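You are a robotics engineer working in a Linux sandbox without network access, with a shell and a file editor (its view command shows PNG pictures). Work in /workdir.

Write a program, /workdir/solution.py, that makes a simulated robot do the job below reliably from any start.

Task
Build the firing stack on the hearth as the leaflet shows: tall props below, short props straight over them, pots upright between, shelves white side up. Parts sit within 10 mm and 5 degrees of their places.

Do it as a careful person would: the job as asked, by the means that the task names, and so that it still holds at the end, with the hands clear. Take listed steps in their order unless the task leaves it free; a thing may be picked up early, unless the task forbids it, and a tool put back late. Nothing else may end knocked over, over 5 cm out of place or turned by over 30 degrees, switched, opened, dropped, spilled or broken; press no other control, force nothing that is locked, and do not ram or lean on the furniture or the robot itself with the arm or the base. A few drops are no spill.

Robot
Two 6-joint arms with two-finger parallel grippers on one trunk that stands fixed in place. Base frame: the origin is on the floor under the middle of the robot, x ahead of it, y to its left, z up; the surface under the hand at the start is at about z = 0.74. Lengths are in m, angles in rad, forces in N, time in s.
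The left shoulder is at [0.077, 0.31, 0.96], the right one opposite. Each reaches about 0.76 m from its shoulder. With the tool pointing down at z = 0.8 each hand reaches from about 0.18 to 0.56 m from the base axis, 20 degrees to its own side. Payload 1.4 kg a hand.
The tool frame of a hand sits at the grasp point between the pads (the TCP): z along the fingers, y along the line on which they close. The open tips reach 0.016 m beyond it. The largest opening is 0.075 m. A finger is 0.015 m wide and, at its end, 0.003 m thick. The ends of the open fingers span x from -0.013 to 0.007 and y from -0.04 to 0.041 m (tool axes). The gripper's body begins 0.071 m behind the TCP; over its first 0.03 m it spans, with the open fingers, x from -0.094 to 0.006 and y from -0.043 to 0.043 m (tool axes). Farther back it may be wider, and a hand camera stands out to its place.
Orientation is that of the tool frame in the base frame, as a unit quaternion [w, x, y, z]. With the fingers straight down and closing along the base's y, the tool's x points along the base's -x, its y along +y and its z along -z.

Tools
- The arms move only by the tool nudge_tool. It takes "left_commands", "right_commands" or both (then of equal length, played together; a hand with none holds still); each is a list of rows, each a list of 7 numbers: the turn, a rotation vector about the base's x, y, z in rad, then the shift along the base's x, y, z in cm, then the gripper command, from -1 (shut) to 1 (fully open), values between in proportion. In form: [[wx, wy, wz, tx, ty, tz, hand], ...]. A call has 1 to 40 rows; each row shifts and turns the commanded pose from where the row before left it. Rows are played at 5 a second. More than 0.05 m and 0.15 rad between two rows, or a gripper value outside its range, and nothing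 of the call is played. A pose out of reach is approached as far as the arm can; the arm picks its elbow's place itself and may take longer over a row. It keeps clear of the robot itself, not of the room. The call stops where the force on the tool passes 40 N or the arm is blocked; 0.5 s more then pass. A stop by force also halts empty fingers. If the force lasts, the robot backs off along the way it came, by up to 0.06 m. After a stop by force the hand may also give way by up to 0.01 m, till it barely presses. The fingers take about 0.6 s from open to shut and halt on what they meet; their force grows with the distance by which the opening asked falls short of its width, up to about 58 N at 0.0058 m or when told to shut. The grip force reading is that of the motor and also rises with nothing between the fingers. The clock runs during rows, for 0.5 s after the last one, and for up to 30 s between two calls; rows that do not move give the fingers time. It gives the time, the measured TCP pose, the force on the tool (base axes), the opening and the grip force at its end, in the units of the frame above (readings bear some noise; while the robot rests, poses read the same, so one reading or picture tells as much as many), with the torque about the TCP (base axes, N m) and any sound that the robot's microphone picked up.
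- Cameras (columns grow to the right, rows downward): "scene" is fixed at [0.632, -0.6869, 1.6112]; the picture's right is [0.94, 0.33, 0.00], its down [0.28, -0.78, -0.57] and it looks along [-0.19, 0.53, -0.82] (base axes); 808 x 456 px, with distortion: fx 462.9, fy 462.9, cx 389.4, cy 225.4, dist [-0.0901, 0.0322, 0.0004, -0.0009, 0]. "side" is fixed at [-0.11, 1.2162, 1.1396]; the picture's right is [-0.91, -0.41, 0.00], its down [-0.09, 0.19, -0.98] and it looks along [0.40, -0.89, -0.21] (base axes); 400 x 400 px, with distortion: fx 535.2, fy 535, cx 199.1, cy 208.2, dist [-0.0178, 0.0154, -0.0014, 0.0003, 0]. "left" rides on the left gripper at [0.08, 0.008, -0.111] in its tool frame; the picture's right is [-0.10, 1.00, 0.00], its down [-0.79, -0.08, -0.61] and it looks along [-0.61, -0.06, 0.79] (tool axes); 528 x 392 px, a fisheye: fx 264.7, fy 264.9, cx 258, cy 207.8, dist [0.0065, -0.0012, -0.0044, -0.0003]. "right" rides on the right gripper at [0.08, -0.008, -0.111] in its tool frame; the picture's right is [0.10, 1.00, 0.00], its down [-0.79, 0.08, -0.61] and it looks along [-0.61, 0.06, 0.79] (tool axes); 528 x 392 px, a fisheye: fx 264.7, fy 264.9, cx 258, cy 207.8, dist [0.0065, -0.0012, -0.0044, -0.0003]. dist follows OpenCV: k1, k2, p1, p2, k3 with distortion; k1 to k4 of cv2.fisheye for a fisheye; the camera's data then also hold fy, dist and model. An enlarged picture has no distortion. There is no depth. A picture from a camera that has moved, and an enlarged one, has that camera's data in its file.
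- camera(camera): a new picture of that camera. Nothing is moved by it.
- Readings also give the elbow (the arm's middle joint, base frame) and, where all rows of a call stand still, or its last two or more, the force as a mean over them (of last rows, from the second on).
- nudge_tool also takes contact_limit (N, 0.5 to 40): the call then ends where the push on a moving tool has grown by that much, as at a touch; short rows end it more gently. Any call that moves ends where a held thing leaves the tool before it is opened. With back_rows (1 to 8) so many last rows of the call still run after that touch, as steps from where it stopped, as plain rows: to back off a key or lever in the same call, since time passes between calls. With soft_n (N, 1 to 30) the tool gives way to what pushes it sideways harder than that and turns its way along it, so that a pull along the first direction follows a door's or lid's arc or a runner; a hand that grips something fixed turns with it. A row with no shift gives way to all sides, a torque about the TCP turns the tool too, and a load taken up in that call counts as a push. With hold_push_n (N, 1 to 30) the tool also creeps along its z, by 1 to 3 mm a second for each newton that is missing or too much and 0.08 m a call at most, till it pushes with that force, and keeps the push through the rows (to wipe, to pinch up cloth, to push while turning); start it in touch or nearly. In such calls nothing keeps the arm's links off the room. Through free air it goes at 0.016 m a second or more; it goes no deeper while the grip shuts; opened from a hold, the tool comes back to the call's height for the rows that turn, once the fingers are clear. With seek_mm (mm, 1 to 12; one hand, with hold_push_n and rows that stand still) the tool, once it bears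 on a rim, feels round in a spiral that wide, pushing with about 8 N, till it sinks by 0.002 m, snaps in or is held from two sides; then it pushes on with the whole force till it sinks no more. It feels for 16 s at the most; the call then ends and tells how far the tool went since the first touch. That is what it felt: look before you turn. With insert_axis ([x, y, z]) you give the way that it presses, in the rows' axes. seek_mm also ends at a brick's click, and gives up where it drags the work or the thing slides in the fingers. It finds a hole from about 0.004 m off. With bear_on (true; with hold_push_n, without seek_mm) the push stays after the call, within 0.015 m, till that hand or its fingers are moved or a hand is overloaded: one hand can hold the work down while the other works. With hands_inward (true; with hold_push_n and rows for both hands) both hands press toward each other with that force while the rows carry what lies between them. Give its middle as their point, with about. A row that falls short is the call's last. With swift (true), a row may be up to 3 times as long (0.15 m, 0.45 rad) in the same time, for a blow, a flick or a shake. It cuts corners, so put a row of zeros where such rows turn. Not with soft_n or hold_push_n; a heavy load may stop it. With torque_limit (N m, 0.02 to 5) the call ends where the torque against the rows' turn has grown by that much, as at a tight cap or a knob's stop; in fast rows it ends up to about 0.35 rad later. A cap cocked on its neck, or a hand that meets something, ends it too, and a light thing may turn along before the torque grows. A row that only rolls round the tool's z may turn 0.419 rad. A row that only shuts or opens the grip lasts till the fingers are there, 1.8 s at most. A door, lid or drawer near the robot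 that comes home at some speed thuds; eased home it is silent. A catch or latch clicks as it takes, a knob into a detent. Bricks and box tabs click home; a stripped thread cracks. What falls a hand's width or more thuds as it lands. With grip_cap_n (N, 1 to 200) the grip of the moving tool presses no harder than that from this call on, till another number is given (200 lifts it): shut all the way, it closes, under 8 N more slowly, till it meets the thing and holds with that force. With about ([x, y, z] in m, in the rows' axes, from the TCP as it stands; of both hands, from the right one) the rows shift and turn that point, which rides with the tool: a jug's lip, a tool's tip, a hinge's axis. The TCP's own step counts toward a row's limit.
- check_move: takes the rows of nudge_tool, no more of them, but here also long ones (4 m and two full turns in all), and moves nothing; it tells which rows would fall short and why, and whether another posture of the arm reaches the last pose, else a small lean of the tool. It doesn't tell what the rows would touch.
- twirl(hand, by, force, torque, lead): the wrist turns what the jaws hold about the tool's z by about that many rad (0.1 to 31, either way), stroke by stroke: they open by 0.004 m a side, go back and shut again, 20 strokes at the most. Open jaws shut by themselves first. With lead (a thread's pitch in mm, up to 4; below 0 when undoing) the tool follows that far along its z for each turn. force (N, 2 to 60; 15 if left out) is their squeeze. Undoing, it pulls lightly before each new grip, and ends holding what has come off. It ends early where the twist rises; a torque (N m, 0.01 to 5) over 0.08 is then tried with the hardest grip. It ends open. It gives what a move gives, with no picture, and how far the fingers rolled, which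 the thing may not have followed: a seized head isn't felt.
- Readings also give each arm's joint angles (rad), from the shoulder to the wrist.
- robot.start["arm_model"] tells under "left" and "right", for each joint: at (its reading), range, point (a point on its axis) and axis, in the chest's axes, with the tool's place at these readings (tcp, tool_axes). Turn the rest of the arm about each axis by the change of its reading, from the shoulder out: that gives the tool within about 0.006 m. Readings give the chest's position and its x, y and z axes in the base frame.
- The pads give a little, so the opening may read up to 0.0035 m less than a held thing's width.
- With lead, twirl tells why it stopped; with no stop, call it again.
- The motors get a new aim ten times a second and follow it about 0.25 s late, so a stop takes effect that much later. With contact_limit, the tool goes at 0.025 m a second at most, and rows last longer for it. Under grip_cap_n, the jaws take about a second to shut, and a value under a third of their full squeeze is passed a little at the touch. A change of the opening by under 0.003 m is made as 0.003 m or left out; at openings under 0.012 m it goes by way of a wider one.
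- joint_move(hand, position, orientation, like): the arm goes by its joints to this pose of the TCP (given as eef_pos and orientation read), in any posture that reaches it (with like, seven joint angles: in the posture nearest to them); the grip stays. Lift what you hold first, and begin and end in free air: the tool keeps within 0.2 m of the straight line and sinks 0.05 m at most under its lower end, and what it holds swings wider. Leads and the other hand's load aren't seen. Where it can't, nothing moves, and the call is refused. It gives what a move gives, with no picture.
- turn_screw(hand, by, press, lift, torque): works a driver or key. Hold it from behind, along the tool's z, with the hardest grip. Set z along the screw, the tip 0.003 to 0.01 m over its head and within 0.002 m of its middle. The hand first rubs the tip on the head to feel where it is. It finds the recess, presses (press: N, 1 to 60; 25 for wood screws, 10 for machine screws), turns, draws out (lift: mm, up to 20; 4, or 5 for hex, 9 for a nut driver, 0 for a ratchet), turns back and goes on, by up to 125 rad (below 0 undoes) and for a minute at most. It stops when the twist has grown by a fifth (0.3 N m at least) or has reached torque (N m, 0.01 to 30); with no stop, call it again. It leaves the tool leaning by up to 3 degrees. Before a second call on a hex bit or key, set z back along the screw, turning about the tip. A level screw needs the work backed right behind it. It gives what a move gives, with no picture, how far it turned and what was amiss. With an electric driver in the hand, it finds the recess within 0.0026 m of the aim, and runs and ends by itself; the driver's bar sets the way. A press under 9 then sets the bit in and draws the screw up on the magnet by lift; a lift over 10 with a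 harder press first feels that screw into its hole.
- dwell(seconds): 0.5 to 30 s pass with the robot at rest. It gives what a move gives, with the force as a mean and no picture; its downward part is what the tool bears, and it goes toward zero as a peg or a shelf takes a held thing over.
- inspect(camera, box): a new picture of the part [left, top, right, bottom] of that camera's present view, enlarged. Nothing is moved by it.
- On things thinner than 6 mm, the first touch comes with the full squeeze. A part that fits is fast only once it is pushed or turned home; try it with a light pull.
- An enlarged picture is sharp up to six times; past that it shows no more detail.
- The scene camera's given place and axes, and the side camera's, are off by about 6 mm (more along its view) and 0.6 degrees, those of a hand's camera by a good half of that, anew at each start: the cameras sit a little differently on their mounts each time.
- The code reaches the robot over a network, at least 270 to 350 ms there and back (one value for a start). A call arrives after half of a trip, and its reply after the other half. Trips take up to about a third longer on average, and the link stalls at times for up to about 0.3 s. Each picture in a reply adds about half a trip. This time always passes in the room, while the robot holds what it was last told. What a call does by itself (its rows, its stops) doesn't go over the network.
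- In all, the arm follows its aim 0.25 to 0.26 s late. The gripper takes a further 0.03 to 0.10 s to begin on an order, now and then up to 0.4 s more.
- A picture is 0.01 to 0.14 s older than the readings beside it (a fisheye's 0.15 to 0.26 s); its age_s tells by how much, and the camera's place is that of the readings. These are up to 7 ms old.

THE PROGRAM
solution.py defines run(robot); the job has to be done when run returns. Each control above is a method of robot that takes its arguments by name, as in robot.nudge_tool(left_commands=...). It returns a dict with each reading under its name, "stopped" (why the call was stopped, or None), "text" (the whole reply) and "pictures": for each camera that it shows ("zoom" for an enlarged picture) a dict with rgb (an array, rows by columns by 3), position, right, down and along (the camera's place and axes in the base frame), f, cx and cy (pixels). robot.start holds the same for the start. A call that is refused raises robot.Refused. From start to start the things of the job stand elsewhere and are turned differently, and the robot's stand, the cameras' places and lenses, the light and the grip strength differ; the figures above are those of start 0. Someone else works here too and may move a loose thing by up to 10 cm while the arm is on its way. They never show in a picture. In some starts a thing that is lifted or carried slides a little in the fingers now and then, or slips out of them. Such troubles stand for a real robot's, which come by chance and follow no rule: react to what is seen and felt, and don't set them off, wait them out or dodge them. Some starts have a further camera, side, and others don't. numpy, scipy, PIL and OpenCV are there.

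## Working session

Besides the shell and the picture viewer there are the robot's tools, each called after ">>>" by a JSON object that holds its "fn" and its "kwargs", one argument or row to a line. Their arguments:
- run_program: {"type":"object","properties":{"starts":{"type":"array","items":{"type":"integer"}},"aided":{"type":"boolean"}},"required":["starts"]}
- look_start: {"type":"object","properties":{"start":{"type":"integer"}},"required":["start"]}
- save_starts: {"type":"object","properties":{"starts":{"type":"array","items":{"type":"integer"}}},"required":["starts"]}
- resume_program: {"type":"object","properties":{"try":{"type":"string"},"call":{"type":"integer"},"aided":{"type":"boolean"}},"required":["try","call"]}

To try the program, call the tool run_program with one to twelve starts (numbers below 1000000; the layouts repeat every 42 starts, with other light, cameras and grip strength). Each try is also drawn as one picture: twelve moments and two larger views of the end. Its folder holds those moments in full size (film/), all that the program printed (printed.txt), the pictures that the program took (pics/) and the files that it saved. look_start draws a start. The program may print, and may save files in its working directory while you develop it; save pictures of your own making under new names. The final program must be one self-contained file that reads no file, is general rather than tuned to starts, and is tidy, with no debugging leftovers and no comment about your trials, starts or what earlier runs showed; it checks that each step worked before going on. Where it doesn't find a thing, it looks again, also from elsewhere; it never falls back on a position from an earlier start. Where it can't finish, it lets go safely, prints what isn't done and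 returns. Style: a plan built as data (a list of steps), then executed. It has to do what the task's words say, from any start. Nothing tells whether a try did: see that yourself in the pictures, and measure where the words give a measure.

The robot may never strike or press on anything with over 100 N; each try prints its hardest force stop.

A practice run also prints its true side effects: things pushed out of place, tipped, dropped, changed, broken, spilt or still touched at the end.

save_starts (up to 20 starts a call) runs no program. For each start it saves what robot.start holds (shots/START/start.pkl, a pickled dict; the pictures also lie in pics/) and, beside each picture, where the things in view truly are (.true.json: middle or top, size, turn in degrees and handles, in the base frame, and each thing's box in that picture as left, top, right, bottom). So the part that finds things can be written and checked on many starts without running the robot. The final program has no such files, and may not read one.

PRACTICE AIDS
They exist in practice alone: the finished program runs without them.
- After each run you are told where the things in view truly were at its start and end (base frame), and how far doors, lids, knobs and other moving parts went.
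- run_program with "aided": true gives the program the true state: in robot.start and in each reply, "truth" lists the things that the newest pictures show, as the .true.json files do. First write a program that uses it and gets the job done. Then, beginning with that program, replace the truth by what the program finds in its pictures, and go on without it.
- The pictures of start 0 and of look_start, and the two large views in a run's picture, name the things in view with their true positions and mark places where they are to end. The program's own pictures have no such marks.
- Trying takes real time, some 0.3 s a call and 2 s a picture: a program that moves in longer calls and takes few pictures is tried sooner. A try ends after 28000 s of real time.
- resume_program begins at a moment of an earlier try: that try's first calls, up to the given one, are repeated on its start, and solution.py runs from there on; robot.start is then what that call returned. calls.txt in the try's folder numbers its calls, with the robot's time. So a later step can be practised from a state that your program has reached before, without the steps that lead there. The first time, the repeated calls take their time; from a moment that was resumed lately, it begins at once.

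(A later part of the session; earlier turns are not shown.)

>>> {"fn": "run_program", "kwargs": {
  "starts": [75,117,113,87,91,85,120,103,121,80,81,86],
  "aided": true
}}

```text
start 75: the program ran to its end; ended at 999 s after 556 calls; force stops 0; side effects: none; picture: runs/031_start75/film.png
truly, at the start (base frame, m): tall kiln prop middle [0.313, 0.11, 0.777], turned -99.0 degrees; raw blue beaker middle [0.364, -0.317, 0.77], turned -107.0 degrees; tall kiln prop middle [0.309, 0.265, 0.777], turned -70.0 degrees; raw blue beaker middle [0.303, 0.044, 0.77], turned 50.0 degrees; tall kiln prop middle [0.31, 0.342, 0.777], turned -85.0 degrees; raw blue beaker middle [0.448, -0.401, 0.77], turned 97.0 degrees; kiln shelf middle [0.456, 0.247, 0.759], turned -93.0 degrees; short kiln prop middle [0.285, 0.156, 0.762], turned 18.0 degrees; raw pink bowl middle [0.469, 0.485, 0.756], turned -127.0 degrees; short kiln prop middle [0.275, -0.037, 0.762], turned 151.0 degrees; raw pink bowl middle [0.584, 0.22, 0.756], turned -90.0 degrees; short kiln prop middle [0.297, -0.102, 0.762], turned -87.0 degrees; raw pink bowl middle [0.707, -0.181, 0.756], turned -131.0 degrees; kiln shelf middle [0.45, -0.14, 0.759], turned -93.0 degrees; raw green vase middle [0.295, -0.197, 0.771], turned 150.0 degrees; cone pack middle [0.655, 0.351, 0.765], turned 22.0 degrees
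truly, at the end (base frame, m): tall kiln prop middle [0.494, 0.05, 0.817], turned -88.0 degrees; raw blue beaker middle [0.467, 0.005, 0.81], turned -77.0 degrees; tall kiln prop middle [0.412, 0.097, 0.817], turned -71.0 degrees; raw blue beaker middle [0.465, 0.096, 0.81], turned 9.0 degrees; tall kiln prop middle [0.412, 0.003, 0.817], turned -165.0 degrees; raw blue beaker middle [0.385, 0.05, 0.81], turned -153.0 degrees; kiln shelf middle [0.439, 0.049, 0.86], turned -114.0 degrees; short kiln prop middle [0.412, 0.098, 0.887], turned 48.0 degrees; raw pink bowl middle [0.384, 0.05, 0.881], turned 132.0 degrees; short kiln prop middle [0.493, 0.051, 0.887], turned -169.0 degrees; raw pink bowl middle [0.465, 0.096, 0.881], turned -110.0 degrees; short kiln prop middle [0.413, 0.003, 0.887], turned -98.0 degrees; raw pink bowl middle [0.467, 0.004, 0.881], turned -170.0 degrees; kiln shelf middle [0.438, 0.048, 0.915], turned -93.0 degrees; raw green vase middle [0.441, -0.003, 0.951], turned 139.0 degrees; cone pack middle [0.443, 0.104, 0.945], turned 0.0 degrees
END calls 556 pics 152 filled 16 cpu 100

start 117: the program ran to its end; ended at 1095 s after 576 calls; force stops 0; side effects: none; picture: runs/031_start117/film.png
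truly, at the start (base frame, m): tall kiln prop middle [0.313, 0.111, 0.777], turned -99.0 degrees; raw blue beaker middle [0.364, -0.317, 0.77], turned -107.0 degrees; tall kiln prop middle [0.309, 0.265, 0.777], turned -70.0 degrees; raw blue beaker middle [0.303, 0.044, 0.77], turned 50.0 degrees; tall kiln prop middle [0.31, 0.342, 0.777], turned -85.0 degrees; raw blue beaker middle [0.448, -0.4, 0.77], turned 97.0 degrees; kiln shelf middle [0.456, 0.248, 0.759], turned -93.0 degrees; short kiln prop middle [0.285, 0.156, 0.762], turned 18.0 degrees; raw pink bowl middle [0.468, 0.485, 0.756], turned -127.0 degrees; short kiln prop middle [0.275, -0.037, 0.762], turned 151.0 degrees; raw pink bowl middle [0.584, 0.221, 0.756], turned -90.0 degrees; short kiln prop middle [0.297, -0.102, 0.762], turned -87.0 degrees; raw pink bowl middle [0.707, -0.181, 0.756], turned -131.0 degrees; kiln shelf middle [0.45, -0.14, 0.759], turned -93.0 degrees; raw green vase middle [0.295, -0.197, 0.771], turned 150.0 degrees; cone pack middle [0.655, 0.351, 0.765], turned 22.0 degrees
truly, at the end (base frame, m): tall kiln prop middle [0.412, 0.003, 0.817], turned -100.0 degrees; raw blue beaker middle [0.467, 0.003, 0.81], turned -69.0 degrees; tall kiln prop middle [0.413, 0.097, 0.817], turned -62.0 degrees; raw blue beaker middle [0.467, 0.098, 0.81], turned 8.0 degrees; tall kiln prop middle [0.493, 0.05, 0.817], turned -156.0 degrees; raw blue beaker middle [0.386, 0.051, 0.81], turned -155.0 degrees; kiln shelf middle [0.439, 0.049, 0.86], turned -115.0 degrees; short kiln prop middle [0.413, 0.097, 0.887], turned 46.0 degrees; raw pink bowl middle [0.385, 0.051, 0.881], turned 132.0 degrees; short kiln prop middle [0.492, 0.051, 0.887], turned -170.0 degrees; raw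 pink bowl middle [0.466, 0.095, 0.881], turned -111.0 degrees; short kiln prop middle [0.412, 0.003, 0.887], turned -109.0 degrees; raw pink bowl middle [0.466, 0.003, 0.881], turned -151.0 degrees; kiln shelf middle [0.437, 0.049, 0.915], turned -95.0 degrees; raw green vase middle [0.44, -0.003, 0.951], turned 128.0 degrees; cone pack middle [0.439, 0.104, 0.945], turned 0.0 degrees
END calls 576 pics 164 filled 16 cpu 116

start 113: the program ran to its end; ended at 1048 s after 576 calls; force stops 0; side effects: none; picture: runs/031_start113/film.png
truly, at the start (base frame, m): tall kiln prop middle [0.364, 0.014, 0.777], turned -97.0 degrees; raw blue beaker middle [0.362, -0.286, 0.77], turned -69.0 degrees; tall kiln prop middle [0.35, 0.187, 0.777], turned -114.0 degrees; raw blue beaker middle [0.314, -0.455, 0.77], turned 88.0 degrees; tall kiln prop middle [0.346, 0.311, 0.777], turned 164.0 degrees; raw blue beaker middle [0.415, -0.425, 0.77], turned 143.0 degrees; kiln shelf middle [0.518, 0.166, 0.759], turned -67.0 degrees; short kiln prop middle [0.375, 0.063, 0.762], turned 154.0 degrees; raw pink bowl middle [0.442, 0.424, 0.756], turned 146.0 degrees; short kiln prop middle [0.338, -0.051, 0.762], turned -103.0 degrees; raw pink bowl middle [0.612, 0.007, 0.756], turned -4.0 degrees; short kiln prop middle [0.4, -0.144, 0.762], turned -99.0 degrees; raw pink bowl middle [0.498, -0.407, 0.756], turned -177.0 degrees; kiln shelf middle [0.509, -0.279, 0.759], turned -90.0 degrees; raw green vase middle [0.646, -0.252, 0.771], turned 22.0 degrees; cone pack middle [0.708, 0.349, 0.765], turned -8.0 degrees
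truly, at the end (base frame, m): tall kiln prop middle [0.463, -0.098, 0.817], turned -78.0 degrees; raw blue beaker middle [0.518, -0.096, 0.81], turned -39.0 degrees; tall kiln prop middle [0.544, -0.051, 0.817], turned -144.0 degrees; raw blue beaker middle [0.435, -0.049, 0.81], turned -133.0 degrees; tall kiln prop middle [0.462, -0.003, 0.817], turned 123.0 degrees; raw blue beaker middle [0.517, -0.004, 0.81], turned 153.0 degrees; kiln shelf middle [0.49, -0.05, 0.915], turned -77.0 degrees; short kiln prop middle [0.463, -0.098, 0.887], turned 122.0 degrees; raw pink bowl middle [0.518, -0.004, 0.881], turned 106.0 degrees; short kiln prop middle [0.463, -0.002, 0.887], turned -64.0 degrees; raw pink bowl middle [0.434, -0.051, 0.881], turned 17.0 degrees; short kiln prop middle [0.544, -0.051, 0.887], turned -111.0 degrees; raw pink bowl middle [0.516, -0.097, 0.881], turned -127.0 degrees; kiln shelf middle [0.489, -0.049, 0.86], turned -70.0 degrees; raw green vase middle [0.49, -0.105, 0.951], turned 42.0 degrees; cone pack middle [0.491, 0.001, 0.945], turned 1.0 degrees
END calls 576 pics 160 filled 16 cpu 112

start 87: the program ran to its end; ended at 1115 s after 569 calls; force stops 0; side effects: none; picture: runs/031_start87/film.png
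truly, at the start (base frame, m): tall kiln prop middle [0.341, 0.063, 0.777], turned -99.0 degrees; raw blue beaker middle [0.327, -0.476, 0.77], turned 14.0 degrees; tall kiln prop middle [0.341, 0.193, 0.777], turned -49.0 degrees; raw blue beaker middle [0.315, -0.342, 0.77], turned -72.0 degrees; tall kiln prop middle [0.385, 0.288, 0.777], turned -95.0 degrees; raw blue beaker middle [0.479, -0.371, 0.77], turned -154.0 degrees; kiln shelf middle [0.497, 0.163, 0.759], turned -85.0 degrees; short kiln prop middle [0.349, 0.145, 0.762], turned -93.0 degrees; raw pink bowl middle [0.46, 0.431, 0.756], turned 92.0 degrees; short kiln prop middle [0.361, -0.208, 0.762], turned -114.0 degrees; raw pink bowl middle [0.487, 0.326, 0.756], turned -157.0 degrees; short kiln prop middle [0.315, -0.208, 0.762], turned -93.0 degrees; raw pink bowl middle [0.714, -0.316, 0.756], turned -98.0 degrees; kiln shelf middle [0.498, -0.236, 0.759], turned -84.0 degrees; raw green vase middle [0.543, -0.487, 0.771], turned -106.0 degrees; cone pack middle [0.541, 0.043, 0.765], turned 16.0 degrees
truly, at the end (base frame, m): tall kiln prop middle [0.413, -0.098, 0.817], turned -110.0 degrees; raw blue beaker middle [0.467, -0.096, 0.81], turned 94.0 degrees; tall kiln prop middle [0.494, -0.051, 0.817], turned -90.0 degrees; raw blue beaker middle [0.385, -0.051, 0.81], turned 47.0 degrees; tall kiln prop middle [0.412, -0.003, 0.817], turned -126.0 degrees; raw blue beaker middle [0.466, -0.004, 0.81], turned -165.0 degrees; kiln shelf middle [0.438, -0.049, 0.915], turned -106.0 degrees; short kiln prop middle [0.412, -0.003, 0.887], turned -104.0 degrees; raw pink bowl middle [0.386, -0.05, 0.881], turned -10.0 degrees; short kiln prop middle [0.494, -0.05, 0.887], turned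 -84.0 degrees; raw pink bowl middle [0.467, -0.004, 0.881], turned -178.0 degrees; short kiln prop middle [0.413, -0.097, 0.887], turned -40.0 degrees; raw pink bowl middle [0.469, -0.098, 0.881], turned -90.0 degrees; kiln shelf middle [0.438, -0.049, 0.86], turned -64.0 degrees; raw green vase middle [0.439, -0.104, 0.951], turned -57.0 degrees; cone pack middle [0.438, 0.005, 0.945], turned 0.0 degrees
END calls 569 pics 164 filled 16 cpu 113

start 91: the program ran to its end; ended at 1200 s after 605 calls; force stops 0; side effects: none; picture: runs/031_start91/film.png
truly, at the start (base frame, m): tall kiln prop middle [0.387, 0.0, 0.777], turned -145.0 degrees; raw blue beaker middle [0.409, -0.104, 0.77], turned -176.0 degrees; tall kiln prop middle [0.458, 0.146, 0.777], turned -112.0 degrees; raw blue beaker middle [0.532, -0.578, 0.77], turned -123.0 degrees; tall kiln prop middle [0.389, 0.227, 0.777], turned -99.0 degrees; raw blue beaker middle [0.658, -0.518, 0.77], turned -94.0 degrees; kiln shelf middle [0.6, 0.137, 0.759], turned -76.0 degrees; short kiln prop middle [0.454, 0.058, 0.762], turned -107.0 degrees; raw pink bowl middle [0.414, 0.299, 0.756], turned 56.0 degrees; short kiln prop middle [0.469, -0.282, 0.762], turned -61.0 degrees; raw pink bowl middle [0.666, 0.32, 0.756], turned -94.0 degrees; short kiln prop middle [0.436, -0.188, 0.762], turned -98.0 degrees; raw pink bowl middle [0.397, -0.406, 0.756], turned -135.0 degrees; kiln shelf middle [0.608, -0.291, 0.759], turned -104.0 degrees; raw green vase middle [0.465, -0.484, 0.771], turned 174.0 degrees; cone pack middle [0.405, 0.112, 0.765], turned 92.0 degrees
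truly, at the end (base frame, m): tall kiln prop middle [0.513, -0.148, 0.817], turned -166.0 degrees; raw blue beaker middle [0.487, -0.102, 0.81], turned -87.0 degrees; tall kiln prop middle [0.594, -0.101, 0.817], turned -113.0 degrees; raw blue beaker middle [0.567, -0.145, 0.81], turned -74.0 degrees; tall kiln prop middle [0.512, -0.053, 0.817], turned -130.0 degrees; raw blue beaker middle [0.568, -0.053, 0.81], turned -74.0 degrees; kiln shelf middle [0.539, -0.1, 0.915], turned -86.0 degrees; short kiln prop middle [0.512, -0.055, 0.887], turned -110.0 degrees; raw pink bowl middle [0.567, -0.056, 0.881], turned 44.0 degrees; short kiln prop middle [0.514, -0.146, 0.887], turned -40.0 degrees; raw pink bowl middle [0.488, -0.104, 0.881], turned -113.0 degrees; short kiln prop middle [0.595, -0.101, 0.887], turned -118.0 degrees; raw pink bowl middle [0.567, -0.147, 0.881], turned -94.0 degrees; kiln shelf middle [0.539, -0.099, 0.86], turned -95.0 degrees; raw green vase middle [0.54, -0.152, 0.951], turned -136.0 degrees; cone pack middle [0.54, -0.048, 0.945], turned 0.0 degrees
END calls 605 pics 168 filled 16 cpu 162

start 85: the program ran to its end; ended at 514 s after 258 calls; force stops 0; side effects: none; picture: runs/031_start85/film.png
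truly, at the start (base frame, m): tall kiln prop middle [0.471, 0.098, 0.777], turned -97.0 degrees; raw blue beaker middle [0.402, -0.052, 0.77], turned 4.0 degrees; tall kiln prop middle [0.419, 0.215, 0.777], turned -86.0 degrees; raw blue beaker middle [0.424, -0.338, 0.77], turned -122.0 degrees; tall kiln prop middle [0.516, 0.371, 0.777], turned -1.0 degrees; raw blue beaker middle [0.479, -0.516, 0.77], turned 144.0 degrees; kiln shelf middle [0.555, 0.225, 0.759], turned -90.0 degrees; short kiln prop middle [0.407, 0.061, 0.762], turned -124.0 degrees; raw pink bowl middle [0.658, 0.383, 0.756], turned -164.0 degrees; short kiln prop middle [0.412, -0.106, 0.762], turned 2.0 degrees; raw pink bowl middle [0.719, 0.25, 0.756], turned 173.0 degrees; short kiln prop middle [0.385, -0.173, 0.762], turned 42.0 degrees; raw pink bowl middle [0.407, -0.451, 0.756], turned 92.0 degrees; kiln shelf middle [0.584, -0.252, 0.759], turned -118.0 degrees; raw green vase middle [0.669, -0.084, 0.771], turned -77.0 degrees; cone pack middle [0.466, 0.412, 0.765], turned 54.0 degrees
truly, at the end (base frame, m): tall kiln prop middle [0.593, 0.0, 0.817], turned -77.0 degrees; raw blue beaker middle [0.569, 0.048, 0.81], turned 4.0 degrees; tall kiln prop middle [0.512, -0.047, 0.817], turned -107.0 degrees; raw blue beaker middle [0.569, -0.046, 0.81], turned -91.0 degrees; tall kiln prop middle [0.513, 0.046, 0.817], turned -13.0 degrees; raw blue beaker middle [0.486, 0.001, 0.81], turned -96.0 degrees; kiln shelf middle [0.542, -0.004, 0.86], turned -111.0 degrees; short kiln prop middle [0.407, 0.061, 0.762], turned -124.0 degrees; raw pink bowl middle [0.658, 0.383, 0.756], turned -164.0 degrees; short kiln prop middle [0.412, -0.106, 0.762], turned 2.0 degrees;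 raw pink bowl middle [0.719, 0.25, 0.756], turned 173.0 degrees; short kiln prop middle [0.385, -0.173, 0.762], turned 42.0 degrees; raw pink bowl middle [0.407, -0.451, 0.756], turned 92.0 degrees; kiln shelf middle [0.584, -0.252, 0.759], turned -118.0 degrees; raw green vase middle [0.669, -0.084, 0.771], turned -77.0 degrees; cone pack middle [0.466, 0.412, 0.765], turned 54.0 degrees
END calls 258 pics 73 filled 5 cpu 64

start 120: the program ran to its end; ended at 1278 s after 653 calls; force stops 0; side effects: none; picture: runs/031_start120/film.png
truly, at the start (base frame, m): tall kiln prop middle [0.475, 0.145, 0.777], turned -111.0 degrees; raw blue beaker middle [0.426, 0.051, 0.77], turned -39.0 degrees; tall kiln prop middle [0.464, 0.271, 0.777], turned -81.0 degrees; raw blue beaker middle [0.552, -0.425, 0.77], turned 132.0 degrees; tall kiln prop middle [0.465, 0.383, 0.777], turned -53.0 degrees; raw blue beaker middle [0.438, -0.46, 0.77], turned -27.0 degrees; kiln shelf middle [0.585, 0.283, 0.759], turned -87.0 degrees; short kiln prop middle [0.449, 0.194, 0.762], turned -112.0 degrees; raw pink bowl middle [0.636, 0.42, 0.756], turned -95.0 degrees; short kiln prop middle [0.431, -0.038, 0.762], turned -87.0 degrees; raw pink bowl middle [0.522, 0.465, 0.756], turned 113.0 degrees; short kiln prop middle [0.473, -0.112, 0.762], turned -95.0 degrees; raw pink bowl middle [0.625, -0.407, 0.756], turned -86.0 degrees; kiln shelf middle [0.63, -0.153, 0.759], turned -127.0 degrees; raw green vase middle [0.583, -0.314, 0.771], turned -100.0 degrees; cone pack middle [0.66, 0.161, 0.765], turned 33.0 degrees
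truly, at the end (base frame, m): tall kiln prop middle [0.562, 0.097, 0.817], turned -90.0 degrees; raw blue beaker middle [0.617, 0.097, 0.81], turned -18.0 degrees; tall kiln prop middle [0.562, 0.003, 0.817], turned -110.0 degrees; raw blue beaker middle [0.617, 0.004, 0.81], turned 162.0 degrees; tall kiln prop middle [0.644, 0.049, 0.817], turned -82.0 degrees; raw blue beaker middle [0.537, 0.051, 0.81], turned -6.0 degrees; kiln shelf middle [0.589, 0.048, 0.86], turned -98.0 degrees; short kiln prop middle [0.563, 0.095, 0.887], turned -111.0 degrees; raw pink bowl middle [0.619, 0.095, 0.881], turned 75.0 degrees; short kiln prop middle [0.644, 0.052, 0.887], turned -66.0 degrees; raw pink bowl middle [0.539, 0.047, 0.881], turned 73.0 degrees; short kiln prop middle [0.561, 0.003, 0.887], turned -94.0 degrees; raw pink bowl middle [0.619, 0.005, 0.881], turned -88.0 degrees; kiln shelf middle [0.59, 0.05, 0.915], turned -116.0 degrees; raw green vase middle [0.59, -0.002, 0.951], turned -71.0 degrees; cone pack middle [0.59, 0.103, 0.945], turned 0.0 degrees
END calls 653 pics 180 filled 16 cpu 162

start 103: the program ran to its end; ended at 1175 s after 619 calls; force stops 0; side effects: none; picture: runs/031_start103/film.png
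truly, at the start (base frame, m): tall kiln prop middle [0.382, 0.133, 0.777], turned -83.0 degrees; raw blue beaker middle [0.363, 0.039, 0.77], turned -72.0 degrees; tall kiln prop middle [0.424, 0.227, 0.777], turned -70.0 degrees; raw blue beaker middle [0.384, -0.223, 0.77], turned 0.0 degrees; tall kiln prop middle [0.358, 0.288, 0.777], turned -72.0 degrees; raw blue beaker middle [0.719, -0.248, 0.77], turned 155.0 degrees; kiln shelf middle [0.567, 0.248, 0.759], turned -65.0 degrees; short kiln prop middle [0.338, 0.184, 0.762], turned -56.0 degrees; raw pink bowl middle [0.513, 0.5, 0.756], turned -49.0 degrees; short kiln prop middle [0.434, -0.066, 0.762], turned -94.0 degrees; raw pink bowl middle [0.532, 0.414, 0.756], turned -164.0 degrees; short kiln prop middle [0.417, -0.141, 0.762], turned 68.0 degrees; raw pink bowl middle [0.63, 0.052, 0.756], turned 160.0 degrees; kiln shelf middle [0.546, -0.203, 0.759], turned -102.0 degrees; raw green vase middle [0.47, -0.44, 0.771], turned -16.0 degrees; cone pack middle [0.367, 0.418, 0.765], turned 90.0 degrees
truly, at the end (base frame, m): tall kiln prop middle [0.544, 0.05, 0.817], turned -73.0 degrees; raw blue beaker middle [0.516, 0.097, 0.81], turned -102.0 degrees; tall kiln prop middle [0.462, 0.097, 0.817], turned -91.0 degrees; raw blue beaker middle [0.435, 0.05, 0.81], turned 80.0 degrees; tall kiln prop middle [0.462, 0.003, 0.817], turned -116.0 degrees; raw blue beaker middle [0.516, 0.003, 0.81], turned 155.0 degrees; kiln shelf middle [0.489, 0.05, 0.86], turned -76.0 degrees; short kiln prop middle [0.461, 0.096, 0.887], turned -67.0 degrees; raw pink bowl middle [0.516, 0.096, 0.881], turned -100.0 degrees; short kiln prop middle [0.462, 0.002, 0.887], turned -114.0 degrees; raw pink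 bowl middle [0.433, 0.052, 0.881], turned 95.0 degrees; short kiln prop middle [0.543, 0.051, 0.887], turned 88.0 degrees; raw pink bowl middle [0.519, 0.003, 0.881], turned 90.0 degrees; kiln shelf middle [0.489, 0.048, 0.915], turned -94.0 degrees; raw green vase middle [0.49, -0.005, 0.951], turned 40.0 degrees; cone pack middle [0.49, 0.103, 0.945], turned 0.0 degrees
END calls 619 pics 171 filled 16 cpu 135

start 121: the program ran to its end; ended at 983 s after 542 calls; force stops 0; side effects: none; picture: runs/031_start121/film.png
truly, at the start (base frame, m): tall kiln prop middle [0.354, 0.113, 0.777], turned -71.0 degrees; raw blue beaker middle [0.351, -0.183, 0.77], turned -96.0 degrees; tall kiln prop middle [0.382, 0.266, 0.777], turned -88.0 degrees; raw blue beaker middle [0.341, -0.29, 0.77], turned -93.0 degrees; tall kiln prop middle [0.399, 0.334, 0.777], turned -88.0 degrees; raw blue beaker middle [0.451, -0.38, 0.77], turned 50.0 degrees; kiln shelf middle [0.544, 0.274, 0.759], turned -119.0 degrees; short kiln prop middle [0.33, 0.226, 0.762], turned -117.0 degrees; raw pink bowl middle [0.467, 0.527, 0.756], turned -51.0 degrees; short kiln prop middle [0.353, 0.008, 0.762], turned -134.0 degrees; raw pink bowl middle [0.335, 0.453, 0.756], turned -9.0 degrees; short kiln prop middle [0.411, -0.063, 0.762], turned -89.0 degrees; raw pink bowl middle [0.625, -0.148, 0.756], turned 55.0 degrees; kiln shelf middle [0.485, -0.208, 0.759], turned -91.0 degrees; raw green vase middle [0.63, -0.045, 0.771], turned -151.0 degrees; cone pack middle [0.702, 0.428, 0.765], turned -43.0 degrees
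truly, at the end (base frame, m): tall kiln prop middle [0.544, 0.051, 0.817], turned -70.0 degrees; raw blue beaker middle [0.518, 0.097, 0.81], turned -63.0 degrees; tall kiln prop middle [0.462, 0.003, 0.817], turned -127.0 degrees; raw blue beaker middle [0.517, 0.004, 0.81], turned -81.0 degrees; tall kiln prop middle [0.462, 0.097, 0.817], turned -107.0 degrees; raw blue beaker middle [0.439, 0.051, 0.81], turned 163.0 degrees; kiln shelf middle [0.489, 0.049, 0.86], turned -136.0 degrees; short kiln prop middle [0.461, 0.098, 0.887], turned -115.0 degrees; raw pink bowl middle [0.519, 0.096, 0.881], turned -99.0 degrees; short kiln prop middle [0.544, 0.052, 0.887], turned -162.0 degrees; raw pink bowl middle [0.435, 0.05, 0.881], turned -127.0 degrees; short kiln prop middle [0.463, 0.004, 0.887], turned -98.0 degrees; raw pink bowl middle [0.517, 0.003, 0.881], turned 57.0 degrees; kiln shelf middle [0.489, 0.05, 0.915], turned -78.0 degrees; raw green vase middle [0.491, -0.003, 0.951], turned -159.0 degrees; cone pack middle [0.492, 0.104, 0.945], turned 1.0 degrees
END calls 542 pics 152 filled 16 cpu 95

start 80: the program ran to its end; ended at 1088 s after 580 calls; force stops 0; side effects: none; picture: runs/031_start80/film.png
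truly, at the start (base frame, m): tall kiln prop middle [0.418, 0.098, 0.777], turned 38.0 degrees; raw blue beaker middle [0.517, -0.368, 0.77], turned 5.0 degrees; tall kiln prop middle [0.391, 0.222, 0.777], turned -96.0 degrees; raw blue beaker middle [0.417, -0.026, 0.77], turned 138.0 degrees; tall kiln prop middle [0.405, 0.29, 0.777], turned 123.0 degrees; raw blue beaker middle [0.663, -0.415, 0.77], turned 123.0 degrees; kiln shelf middle [0.546, 0.224, 0.759], turned -87.0 degrees; short kiln prop middle [0.387, 0.156, 0.762], turned 145.0 degrees; raw pink bowl middle [0.73, 0.265, 0.756], turned -63.0 degrees; short kiln prop middle [0.433, -0.087, 0.762], turned -99.0 degrees; raw pink bowl middle [0.457, 0.376, 0.756], turned -84.0 degrees; short kiln prop middle [0.375, -0.153, 0.762], turned -75.0 degrees; raw pink bowl middle [0.481, -0.244, 0.756], turned 170.0 degrees; kiln shelf middle [0.629, -0.234, 0.759], turned -100.0 degrees; raw green vase middle [0.555, -0.471, 0.771], turned 22.0 degrees; cone pack middle [0.651, 0.406, 0.765], turned -97.0 degrees
truly, at the end (base frame, m): tall kiln prop middle [0.513, -0.048, 0.817], turned 18.0 degrees; raw blue beaker middle [0.486, 0.001, 0.81], turned 106.0 degrees; tall kiln prop middle [0.594, -0.001, 0.817], turned -116.0 degrees; tall kiln prop middle [0.512, 0.047, 0.817], turned 94.0 degrees; raw blue beaker middle [0.565, -0.046, 0.81], turned 154.0 degrees; kiln shelf middle [0.54, 0.0, 0.86], turned -96.0 degrees; short kiln prop middle [0.512, 0.046, 0.887], turned 146.0 degrees; raw pink bowl middle [0.486, -0.002, 0.881], turned -63.0 degrees; short kiln prop middle [0.595, 0.0, 0.887], turned -108.0 degrees; raw pink bowl middle [0.568, 0.044, 0.881], turned -114.0 degrees; short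 kiln prop middle [0.514, -0.048, 0.887], turned -74.0 degrees; raw pink bowl middle [0.566, -0.048, 0.881], turned -179.0 degrees; kiln shelf middle [0.538, 0.0, 0.915], turned -89.0 degrees; raw green vase middle [0.539, -0.053, 0.951], turned 73.0 degrees; cone pack middle [0.538, 0.054, 0.945], turned 0.0 degrees
END calls 580 pics 160 filled 16 cpu 101

start 81: the program ran to its end; ended at 1052 s after 540 calls; force stops 0; side effects: none; picture: runs/031_start81/film.png
truly, at the start (base frame, m): tall kiln prop middle [0.231, -0.015, 0.777], turned -58.0 degrees; raw blue beaker middle [0.626, -0.326, 0.77], turned 179.0 degrees; tall kiln prop middle [0.299, 0.123, 0.777], turned -102.0 degrees; raw blue beaker middle [0.539, -0.203, 0.77], turned 9.0 degrees; tall kiln prop middle [0.348, 0.324, 0.777], turned -2.0 degrees; raw blue beaker middle [0.27, -0.501, 0.77], turned -147.0 degrees; kiln shelf middle [0.448, 0.206, 0.759], turned -89.0 degrees; short kiln prop middle [0.283, 0.177, 0.762], turned -5.0 degrees; raw pink bowl middle [0.296, 0.392, 0.756], turned -16.0 degrees; short kiln prop middle [0.267, -0.065, 0.762], turned 123.0 degrees; raw pink bowl middle [0.374, 0.42, 0.756], turned -31.0 degrees; short kiln prop middle [0.238, -0.201, 0.762], turned -84.0 degrees; raw pink bowl middle [0.272, -0.378, 0.756], turned -78.0 degrees; kiln shelf middle [0.402, -0.213, 0.759], turned -87.0 degrees; raw green vase middle [0.434, -0.371, 0.771], turned 45.0 degrees; cone pack middle [0.51, 0.375, 0.765], turned 3.0 degrees
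truly, at the end (base frame, m): tall kiln prop middle [0.363, -0.047, 0.817], turned -46.0 degrees; raw blue beaker middle [0.417, 0.046, 0.81], turned 149.0 degrees; tall kiln prop middle [0.443, 0.0, 0.817], turned -81.0 degrees; raw blue beaker middle [0.417, -0.047, 0.81], turned 30.0 degrees; tall kiln prop middle [0.363, 0.046, 0.817], turned -52.0 degrees; raw blue beaker middle [0.335, 0.001, 0.81], turned 14.0 degrees; kiln shelf middle [0.389, -0.001, 0.86], turned -118.0 degrees; short kiln prop middle [0.361, 0.047, 0.887], turned 15.0 degrees; raw pink bowl middle [0.336, -0.001, 0.881], turned -146.0 degrees; short kiln prop middle [0.445, -0.002, 0.887], turned 94.0 degrees; raw pink bowl middle [0.417, 0.047, 0.881], turned -91.0 degrees; short kiln prop middle [0.362, -0.048, 0.887], turned -124.0 degrees; raw pink bowl middle [0.417, -0.047, 0.881], turned 8.0 degrees; kiln shelf middle [0.389, 0.0, 0.915], turned -67.0 degrees; raw green vase middle [0.39, -0.054, 0.951], turned 96.0 degrees; cone pack middle [0.39, 0.054, 0.945], turned 1.0 degrees
END calls 540 pics 157 filled 16 cpu 117

start 86: the program ran to its end; ended at 1036 s after 551 calls; force stops 0; side effects: none; picture: runs/031_start86/film.png
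truly, at the start (base frame, m): tall kiln prop middle [0.323, 0.115, 0.777], turned -48.0 degrees; raw blue beaker middle [0.547, -0.302, 0.77], turned -14.0 degrees; tall kiln prop middle [0.322, 0.282, 0.777], turned -70.0 degrees; raw blue beaker middle [0.32, -0.219, 0.77], turned 178.0 degrees; tall kiln prop middle [0.301, 0.341, 0.777], turned -56.0 degrees; raw blue beaker middle [0.342, -0.349, 0.77], turned -166.0 degrees; kiln shelf middle [0.481, 0.243, 0.759], turned -97.0 degrees; short kiln prop middle [0.294, 0.188, 0.762], turned -81.0 degrees; raw pink bowl middle [0.426, 0.381, 0.756], turned -73.0 degrees; short kiln prop middle [0.291, -0.012, 0.762], turned -115.0 degrees; raw pink bowl middle [0.329, 0.47, 0.756], turned -174.0 degrees; short kiln prop middle [0.315, -0.094, 0.762], turned -113.0 degrees; raw pink bowl middle [0.502, -0.406, 0.756], turned 60.0 degrees; kiln shelf middle [0.447, -0.166, 0.759], turned -90.0 degrees; raw green vase middle [0.58, -0.187, 0.771], turned -15.0 degrees; cone pack middle [0.549, 0.414, 0.765], turned -150.0 degrees
truly, at the end (base frame, m): tall kiln prop middle [0.493, 0.05, 0.817], turned -48.0 degrees; raw blue beaker middle [0.467, 0.003, 0.81], turned 6.0 degrees; tall kiln prop middle [0.412, 0.003, 0.817], turned -72.0 degrees; raw blue beaker middle [0.466, 0.098, 0.81], turned -119.0 degrees; tall kiln prop middle [0.412, 0.097, 0.817], turned -97.0 degrees; raw blue beaker middle [0.386, 0.05, 0.81], turned -46.0 degrees; kiln shelf middle [0.439, 0.049, 0.86], turned -117.0 degrees; short kiln prop middle [0.413, 0.096, 0.887], turned -62.0 degrees; raw pink bowl middle [0.466, 0.095, 0.881], turned -113.0 degrees; short kiln prop middle [0.494, 0.052, 0.887], turned -86.0 degrees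; raw pink bowl middle [0.386, 0.048, 0.881], turned 75.0 degrees; short kiln prop middle [0.412, 0.003, 0.887], turned -113.0 degrees; raw pink bowl middle [0.467, 0.004, 0.881], turned 93.0 degrees; kiln shelf middle [0.438, 0.048, 0.915], turned -80.0 degrees; raw green vase middle [0.44, -0.003, 0.951], turned 15.0 degrees; cone pack middle [0.44, 0.105, 0.945], turned 0.0 degrees
END calls 551 pics 155 filled 16 cpu 113
```

```bash
cd /workdir; python3 dev/sum.py 031 | grep -v "FOUND cpu [0-9]*$\|SEARCH\|GAUGE" | uniq -c | cut -c6-200; grep -n "TAKE shelf" -A60 runs/031_start85/log.txt | cut -c1-220 | grep -v "^[0-9]*-  [a-z]" | head -70
```

```text
 1 == 031_start103
 1    TAKE bowl left pitch 37/37 tilt 0/0 cost 2.1 -> bench [336.8 -74.3 740. ]
 1      DONE bowl off [ 1.6 -4.5  0.  -0.  -0.   0. ]
 1   > set a tall prop at 240 degrees, 0 mm over the hearth: the tall prop is not in the left hand
 1   > FOUND cpu 67 ('tall prop', [357.0, 285.0, 777.0], 'err[ 0.  -0.2  0.5] tilt 0.0/0', '')
 1      beaker right load slid [-0.7  0.6 -4.2  0.5  0.3  0. ] err[-0.1 -0.9  1.2] tilt 0.7/0
 1   > set a shelf in the middle, 75 mm over the hearth: the shelf is not in the left hand
 1   > FOUND cpu 97 ('shelf', [565.0, 221.0, 759.0], 'err[ 0.1 -0.3  0. ] tilt 0.0/0', '')
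 1    END calls 619 pics 171 filled 16 cpu 135 worst 4.8
 1 == 031_start113
 1    TAKE bowl right pitch 37/37 tilt 0/0 cost 3.5 -> bench [ 341.  -195.4  740. ]
 1      DONE bowl off [ 6.5  0.8  0.  -0.  -0.   0. ]
 1    END calls 576 pics 160 filled 16 cpu 112 worst 6.5
 1 == 031_start117
 1   > FORGET short prop [404.9   8.7 887.5] err[0.3 0.3 0.5] tilt 0.0/0
 1   > set a bowl at 300 degrees, 85 mm over the hearth: a short prop is not where it was
 1    TAKE bowl right pitch 50/50 tilt 0/0 cost 2.4 -> bench [ 523.8 -305.3  740. ]
 1      bowl right load slid [ 0.3  0.3 -0.3  0.9 -0.2 -0. ] err[-4.  -2.3 -0.6] tilt 0.8/1
 1      bowl right load slid [ 0.2 -0.1 -0.   0.1 -0.  -0. ] err[-4.  -2.1 -1.8] tilt 0.0/0
 1   > FOUND cpu 95 ('short prop', [405.0, 9.0, 887.0], 'err[0.3 0.4 0.5] tilt 0.0/0', '')
 1    END calls 576 pics 164 filled 16 cpu 116 worst 3.2
 1 == 031_start120
 1    TAKE cone pack left pitch 36/36 tilt 0/0 cost 14.9 -> bench [444.7 468.1 740. ]
 1      cone pack left load slid [0. 0. 0. 0. 0. 0.] err[ 0.6 -5.9 -1.5] tilt 0.2/10 yaw 30/21.0
 1      cone pack left load slid [0. 0. 0. 0. 0. 0.] err[ 0.5 -6.1 -1.4] tilt 0.3/10 yaw 30/21.0
 1      DONE cone pack off [ 3.   2.3  0.   0.   0.  -7.7]
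 1   > set a bowl at 60 degrees, 85 mm over the hearth: the bowl is not in the left hand
 1   > FOUND cpu 102 ('bowl', [691.0, 352.0, 753.0], 'err[ 0.  -1.3 -2.6] tilt 178.9/180', '')
 1    TAKE bowl left pitch 49/-44 tilt 179/86 cost 5.1 at [691.  351.7 769.4] cpu 104
 1   > FORGET bowl [445.  166.7 762.6] err[ -4.5 -29.9   6.6] tilt 86.0/0
 1   > set a bowl at 60 degrees, 85 mm over the hearth: a bowl is not where it was
 1   > FOUND cpu 122 ('bowl', [449.0, 197.0, 756.0], 'err[-0.   0.2  0. ] tilt 0.0/0', '')
 1   > FORGET bowl [522.  462.3 756. ] err[ 31.5 -48.    0. ] tilt 0.0/0
 1   > set a bowl at 180 degrees, 85 mm over the hearth: a bowl is not where it was
 1   > FOUND cpu 148 ('bowl', [491.0, 510.0, 756.0], 'err[ 0.7 -0.5  0. ] tilt 0.0/0', '')
 1      DONE bowl off [ 3.7 -2.6  0.  -0.  -0.  -0. ]
 1    END calls 653 pics 180 filled 16 cpu 162 worst 4.5
 1 == 031_start121
 1      DONE cone pack off [ 3.8 -0.7 -0.   0.   0.   0.6]
 1    END calls 542 pics 152 filled 16 cpu 95 worst 3.9
 1 == 031_start75
 1      bowl right load slid [ 3.   0.8  4.6  0.2 -0.2  0. ] err[0.3 0.7 0.9] tilt 0.8/1
 1    END calls 556 pics 152 filled 16 cpu 100 worst 3.4
 1 == 031_start80
 1    TAKE cone pack left pitch 28/28 tilt 0/0 cost 3.0 -> bench [387.9 140.  740. ]
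 1    END calls 580 pics 160 filled 16 cpu 101 worst 3.0
 1 == 031_start81
 1   > FORGET bowl [ 272.6 -380.2  756. ] err[-31.8  49.6   0. ] tilt 0.0/0
 1   > set a bowl at 300 degrees, 85 mm over the hearth: the bowl is not seen where it should be
 1   > FOUND cpu 96 ('bowl', [307.0, -427.0, 756.0], 'err[2.  1.9 0. ] tilt 0.0/0', '')
 1    END calls 540 pics 157 filled 16 cpu 117 worst 1.7
 1 == 031_start85
 1   > FORGET beaker [565.4 -56.1 810. ] err[-0.1 -0.1  0. ] tilt 0.0/0
 1   > set a shelf in the middle, 75 mm over the hearth: a beaker is not where it was
11   > set a shelf in the middle, 75 mm over the hearth: no spot was found on which to leave the shelf
 1   > Not done:
 1    END calls 258 pics 73 filled 5 cpu 64 worst 2.0
 1 == 031_start86
 1   > FORGET beaker [ 316.2 -216.8  770. ] err[ 19.3 -83.5   0. ] tilt 0.0/0
 1   > set a beaker at 60 degrees, 0 mm over the hearth: a beaker is not where it was
 1   > FOUND cpu 62 ('beaker', [299.0, -133.0, 770.0], 'err[0.9 0.4 0. ] tilt 0.0/0', '')
 1    END calls 551 pics 155 filled 16 cpu 113 worst 3.1
 1 == 031_start87
 1    TAKE cone pack left pitch 20/20 tilt 0/0 cost 5.1 -> bench [286.9 276.  740. ]
 1   > FORGET short prop [ 309.7 -210.   762.5] err[-66.7  61.    0.5] tilt 0.0/0
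 1   > set a short prop at 240 degrees, 85 mm over the hearth: a short prop is not where it was
 1   > FOUND cpu 86 ('short prop', [376.0, -272.0, 762.0], 'err[0.2 0.3 0.5] tilt 0.0/0', '')
 1    END calls 569 pics 164 filled 16 cpu 113 worst 2.5
 1 == 031_start91
 1   > FORGET tall prop [ 457.9 -254.   777.5] err[  66.4 -246.1    0.5] tilt 0.0/0
 1   > FORGET cone pack [414.3 102.9 765. ] err[ 1.6 -1.6  0. ] tilt 0.0/0 yaw 92/92.0
 1   > set a tall prop at 0 degrees, 0 mm over the hearth: a cone pack is not where it was
 1   > FOUND cpu 69 ('cone pack', [414.0, 104.0, 765.0], 'err[ 0.9 -0.9  0. ] tilt 0.0/0 yaw 92/92.0', '')
 1   > FORGET short prop [461.5  50.  762.5] err[-37.7 -43.1   0.5] tilt 0.0/0
 1   > set a short prop at 120 degrees, 85 mm over the hearth: a short prop is not where it was
 1   > FOUND cpu 114 ('short prop', [500.0, 92.0, 762.0], 'err[ 0.2 -0.6  0.5] tilt 0.0/0', '')
 1   > FORGET bowl [674.9 309.6 756. ] err[-0.6 -0.6  0. ] tilt 0.0/0
 1   > set a bowl at 60 degrees, 85 mm over the hearth: the fingers were held up on their way round the bowl
 1   > FOUND cpu 140 ('bowl', [676.0, 308.0, 756.0], 'err[ 0.8 -2.3  0. ] tilt 0.0/0', '')
 1      DONE bowl off [ 2.7 -3.5  0.  -0.   0.  -0. ]
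 1    END calls 605 pics 168 filled 16 cpu 162 worst 4.4
275:TAKE shelf left pitch 33/33 tilt 0/0 cost 1.7 at [552.7 213.5 754. ] cpu 62
276-   #233 t464 r follow n29 cmd [-273.6 -458.2   63.7] did [-265.6 -456.3   63. ] at [ 237.7 -531.8 1008.4] lag [-2.4 -0.5 -2.4] F [1.1 0.  0.3] w55.7 g0.0 
277-   #234 t469 l follow n20 cmd [ 312.1 -249.7 -150.5] did [ 302.9 -246.7 -147.1] at [546.4 265.9 856.3] lag [ 1.2  1.1 -3.1] F [-0.9  0.7  0.4] w56.2 g0.1 
278-   #235 t471 l open n2 cmd [0. 0. 0.] did [-0.6 -0.2 -0.6] at [545.8 265.7 855.7] lag [0.6 0.2 0.6] F [ 0.5  0.3 -0.2] w69.2 g0.1 
279-   look55 l [746 635] corr [ 0.6  2.   0.1 -0.1 -0.1  0.3] 
280-   confirm shelf [333 279] rel [ 16.2 224.6  14. ] err[-0.4 -0.3  0. ] tilt 0.0/0
281-   #237 t474 l glide n10 cmd [  1.5   0.9 -67.2] did [  4.2   1.1 -65.4] at [550.5 268.5 790.5] lag [-1.9 -0.1 -0.9] F [-0.1  0.   0.6] w69.2 g0.0 
282-   look56 l [556 412] corr [-0.2 -0.8  0.9 -0.1 -0.1 -0.1] 
283-   confirm shelf [364 259] rel [ 16.3 224.6  14. ] err[-0.2 -0.3  0. ] tilt 0.0/0
284-   #239 t476 l settle n2 cmd [-2.   0.5  0. ] did [-2.5  0.2 -2. ] at [547.9 267.9 789.1] lag [-1.4  0.3  1.1] F [ 0.5 -0.4  0.3] w69.2 g0.0 
285-   #240 t478 l lower n4 cmd [ 0.1  0.4 -7.9] did [ 0.5 -0.  -6.6] at [548.5 267.8 782.5] lag [-1.8  0.7 -0.2] F [-0.7  0.2 -0.7] w69.2 g0.2 
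286-   #241 t479 l lower n3 cmd [-0.5  0.5 -4.7] did [-1.8  1.7 -6. ] at [546.7 269.5 776.5] lag [-0.4 -0.5  1.2] F [-1.8  0.5 -0.1] w69.2 g0.2 
287-   #242 t481 l lower n2 cmd [ 1.4 -1.3 -2. ] did [ 0.7 -2.  -2.6] at [547.4 267.6 773.9] lag [0.3 0.2 1.8] F [-0.3 -0.3  0. ] w69.2 g0.1 
288-   look57 l [490 331] corr [-0.4  1.1  0.2  0.1  0.   0.1] 
289-   #244 t484 l shut n4 cmd [0. 0. 0.] did [ 0.4 -0.   0.3] at [547.6 268.5 774.3] lag [-17.    3.2 -13.2] F [-0.4  0.7 -0.2] w55.9 g39.6 
290-PUT [536.9  -9.8 855. ]
291-   #245 t489 l follow n24 cmd [  13.5 -239.1  152. ] did [   5.6 -224.8  132.6] at [553.3  43.7 906.9] lag [-3.  -1.4 -1.6] F [ 0.7 -0.1 -4.4] w55.9 g39.2 
292-   look58 l [441 339] corr [-0.2  0.2 -2.1  0.2  0.1 -0.1] LOW ('tall prop', (74, 28))
293-   load slid [ 0.7 -0.4  0.6 -0.3  0.1  0.2] err[-0.3  0.4 -0.4] tilt 0.2/0
294-   #248 t492 l settle n2 cmd [-2.6 -1.3 -0. ] did [-3.3  0.1 -5.3] at [549.8  44.1 899.8] lag [ 0.8 -1.4  5.5] F [-2.4  1.4 -3.3] w55.9 g39.3 
295-   #249 t494 l glide n3 cmd [  0.5  -2.1 -12.6] did [  0.4  -2.6 -12.8] at [550.1  41.4 887. ] lag [ 0.2 -0.2  5.3] F [ 4.5 -1.9 -2.2] w55.9 g38.6 
296-FORGET beaker [565.4 -56.1 810. ] err[-0.1 -0.1  0. ] tilt 0.0/0
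297-   look59 l [484 363] corr [-0.   0.8 -1.9  0.   0.2  0. ] LOW ('beaker', (38, 1))
298-set a shelf in the middle, 75 mm over the hearth: a beaker is not where it was
299-set a shelf in the middle, 75 mm over the hearth: no spot was found on which to leave the shelf
300-set a shelf in the middle, 75 mm over the hearth: no spot was found on which to leave the shelf
301-set a shelf in the middle, 75 mm over the hearth: no spot was found on which to leave the shelf
302-set a shelf in the middle, 75 mm over the hearth: no spot was found on which to leave the shelf
303-set a shelf in the middle, 75 mm over the hearth: no spot was found on which to leave the shelf
304-set a shelf in the middle, 75 mm over the hearth: no spot was found on which to leave the shelf
305-set a shelf in the middle, 75 mm over the hearth: no spot was found on which to leave the shelf
306-set a shelf in the middle, 75 mm over the hearth: no spot was found on which to leave the shelf
307-set a shelf in the middle, 75 mm over the hearth: no spot was found on which to leave the shelf
308-set a shelf in the middle, 75 mm over the hearth: no spot was found on which to leave the shelf
309-set a shelf in the middle, 75 mm over the hearth: no spot was found on which to leave the shelf
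310-   #251 t497 l lower n5 cmd [  0.5  -0.4 -12. ] did [ 0.5 -0.8 -8.1] at [550.5  41.4 877.5] lag [-0.2  0.6  1.3] F [ 0.2 -1.1 -3.5] w55.9 g39.1 
311-   #252 t499 l lower n5 cmd [ -0.    0.5 -12.2] did [ 0.5 -0.7 -3.9] at [551.   40.7 873.6] lag [-1.3  2.1 -6.8] F [ 0.   1.1 -2.4] w55.9 g39.6 
312-   #253 t500 l lower n3 cmd [-0.9  1.4 -4.3] did [-0.2  0.1 -1.3] at [550.8  40.8 872.3] lag [-2.1  3.4 -9.4] F [-0.3  0.3  0.1] w55.9 g39.2 
313-   #254 t502 l lower n3 cmd [-0.7  1.3 -4.2] did [ 0.6 -0.7  0.7] at [551.4  40.1 873. ] lag [ -3.7   5.6 -14.2] F [ 2.2 -2.6  0.4] w55.8 g38.5 
314-   #255 t503 l relax n3 cmd [-8.8  3.5 -6.2] did [-1.  -0.7 -1.2] at [550.4  39.5 871.8] lag [-11.6   9.8 -18.1] F [-1.6  1.2 -0.2] w55.8 g39.1 
315-   #256 t505 l open n2 cmd [0. 0. 0.] did [0.5 1.  0. ] at [550.9  40.4 871.8] lag [ 0.5 -0.3  1.2] F [-0.1  1.   0.2] w68.8 g0.0 
316-   #257 t508 l glide n8 cmd [-0.5  1.1 80. ] did [-1.9 -0.5 73.4] at [549.   40.  945.2] lag [2.3 0.2 7.8] F [-1.4  0.  -0.4] w68.8 g0.0 
317-   #258 t514 l follow n27 cmd [-316.5  481.5   49.6] did [-308.7  472.3   53.5] at [240.3 512.2 998.7] lag [ 1.  -0.7  6.1] F [-0.6  0.4  0.2] w68.8 g0.0 
318-Not done:
```

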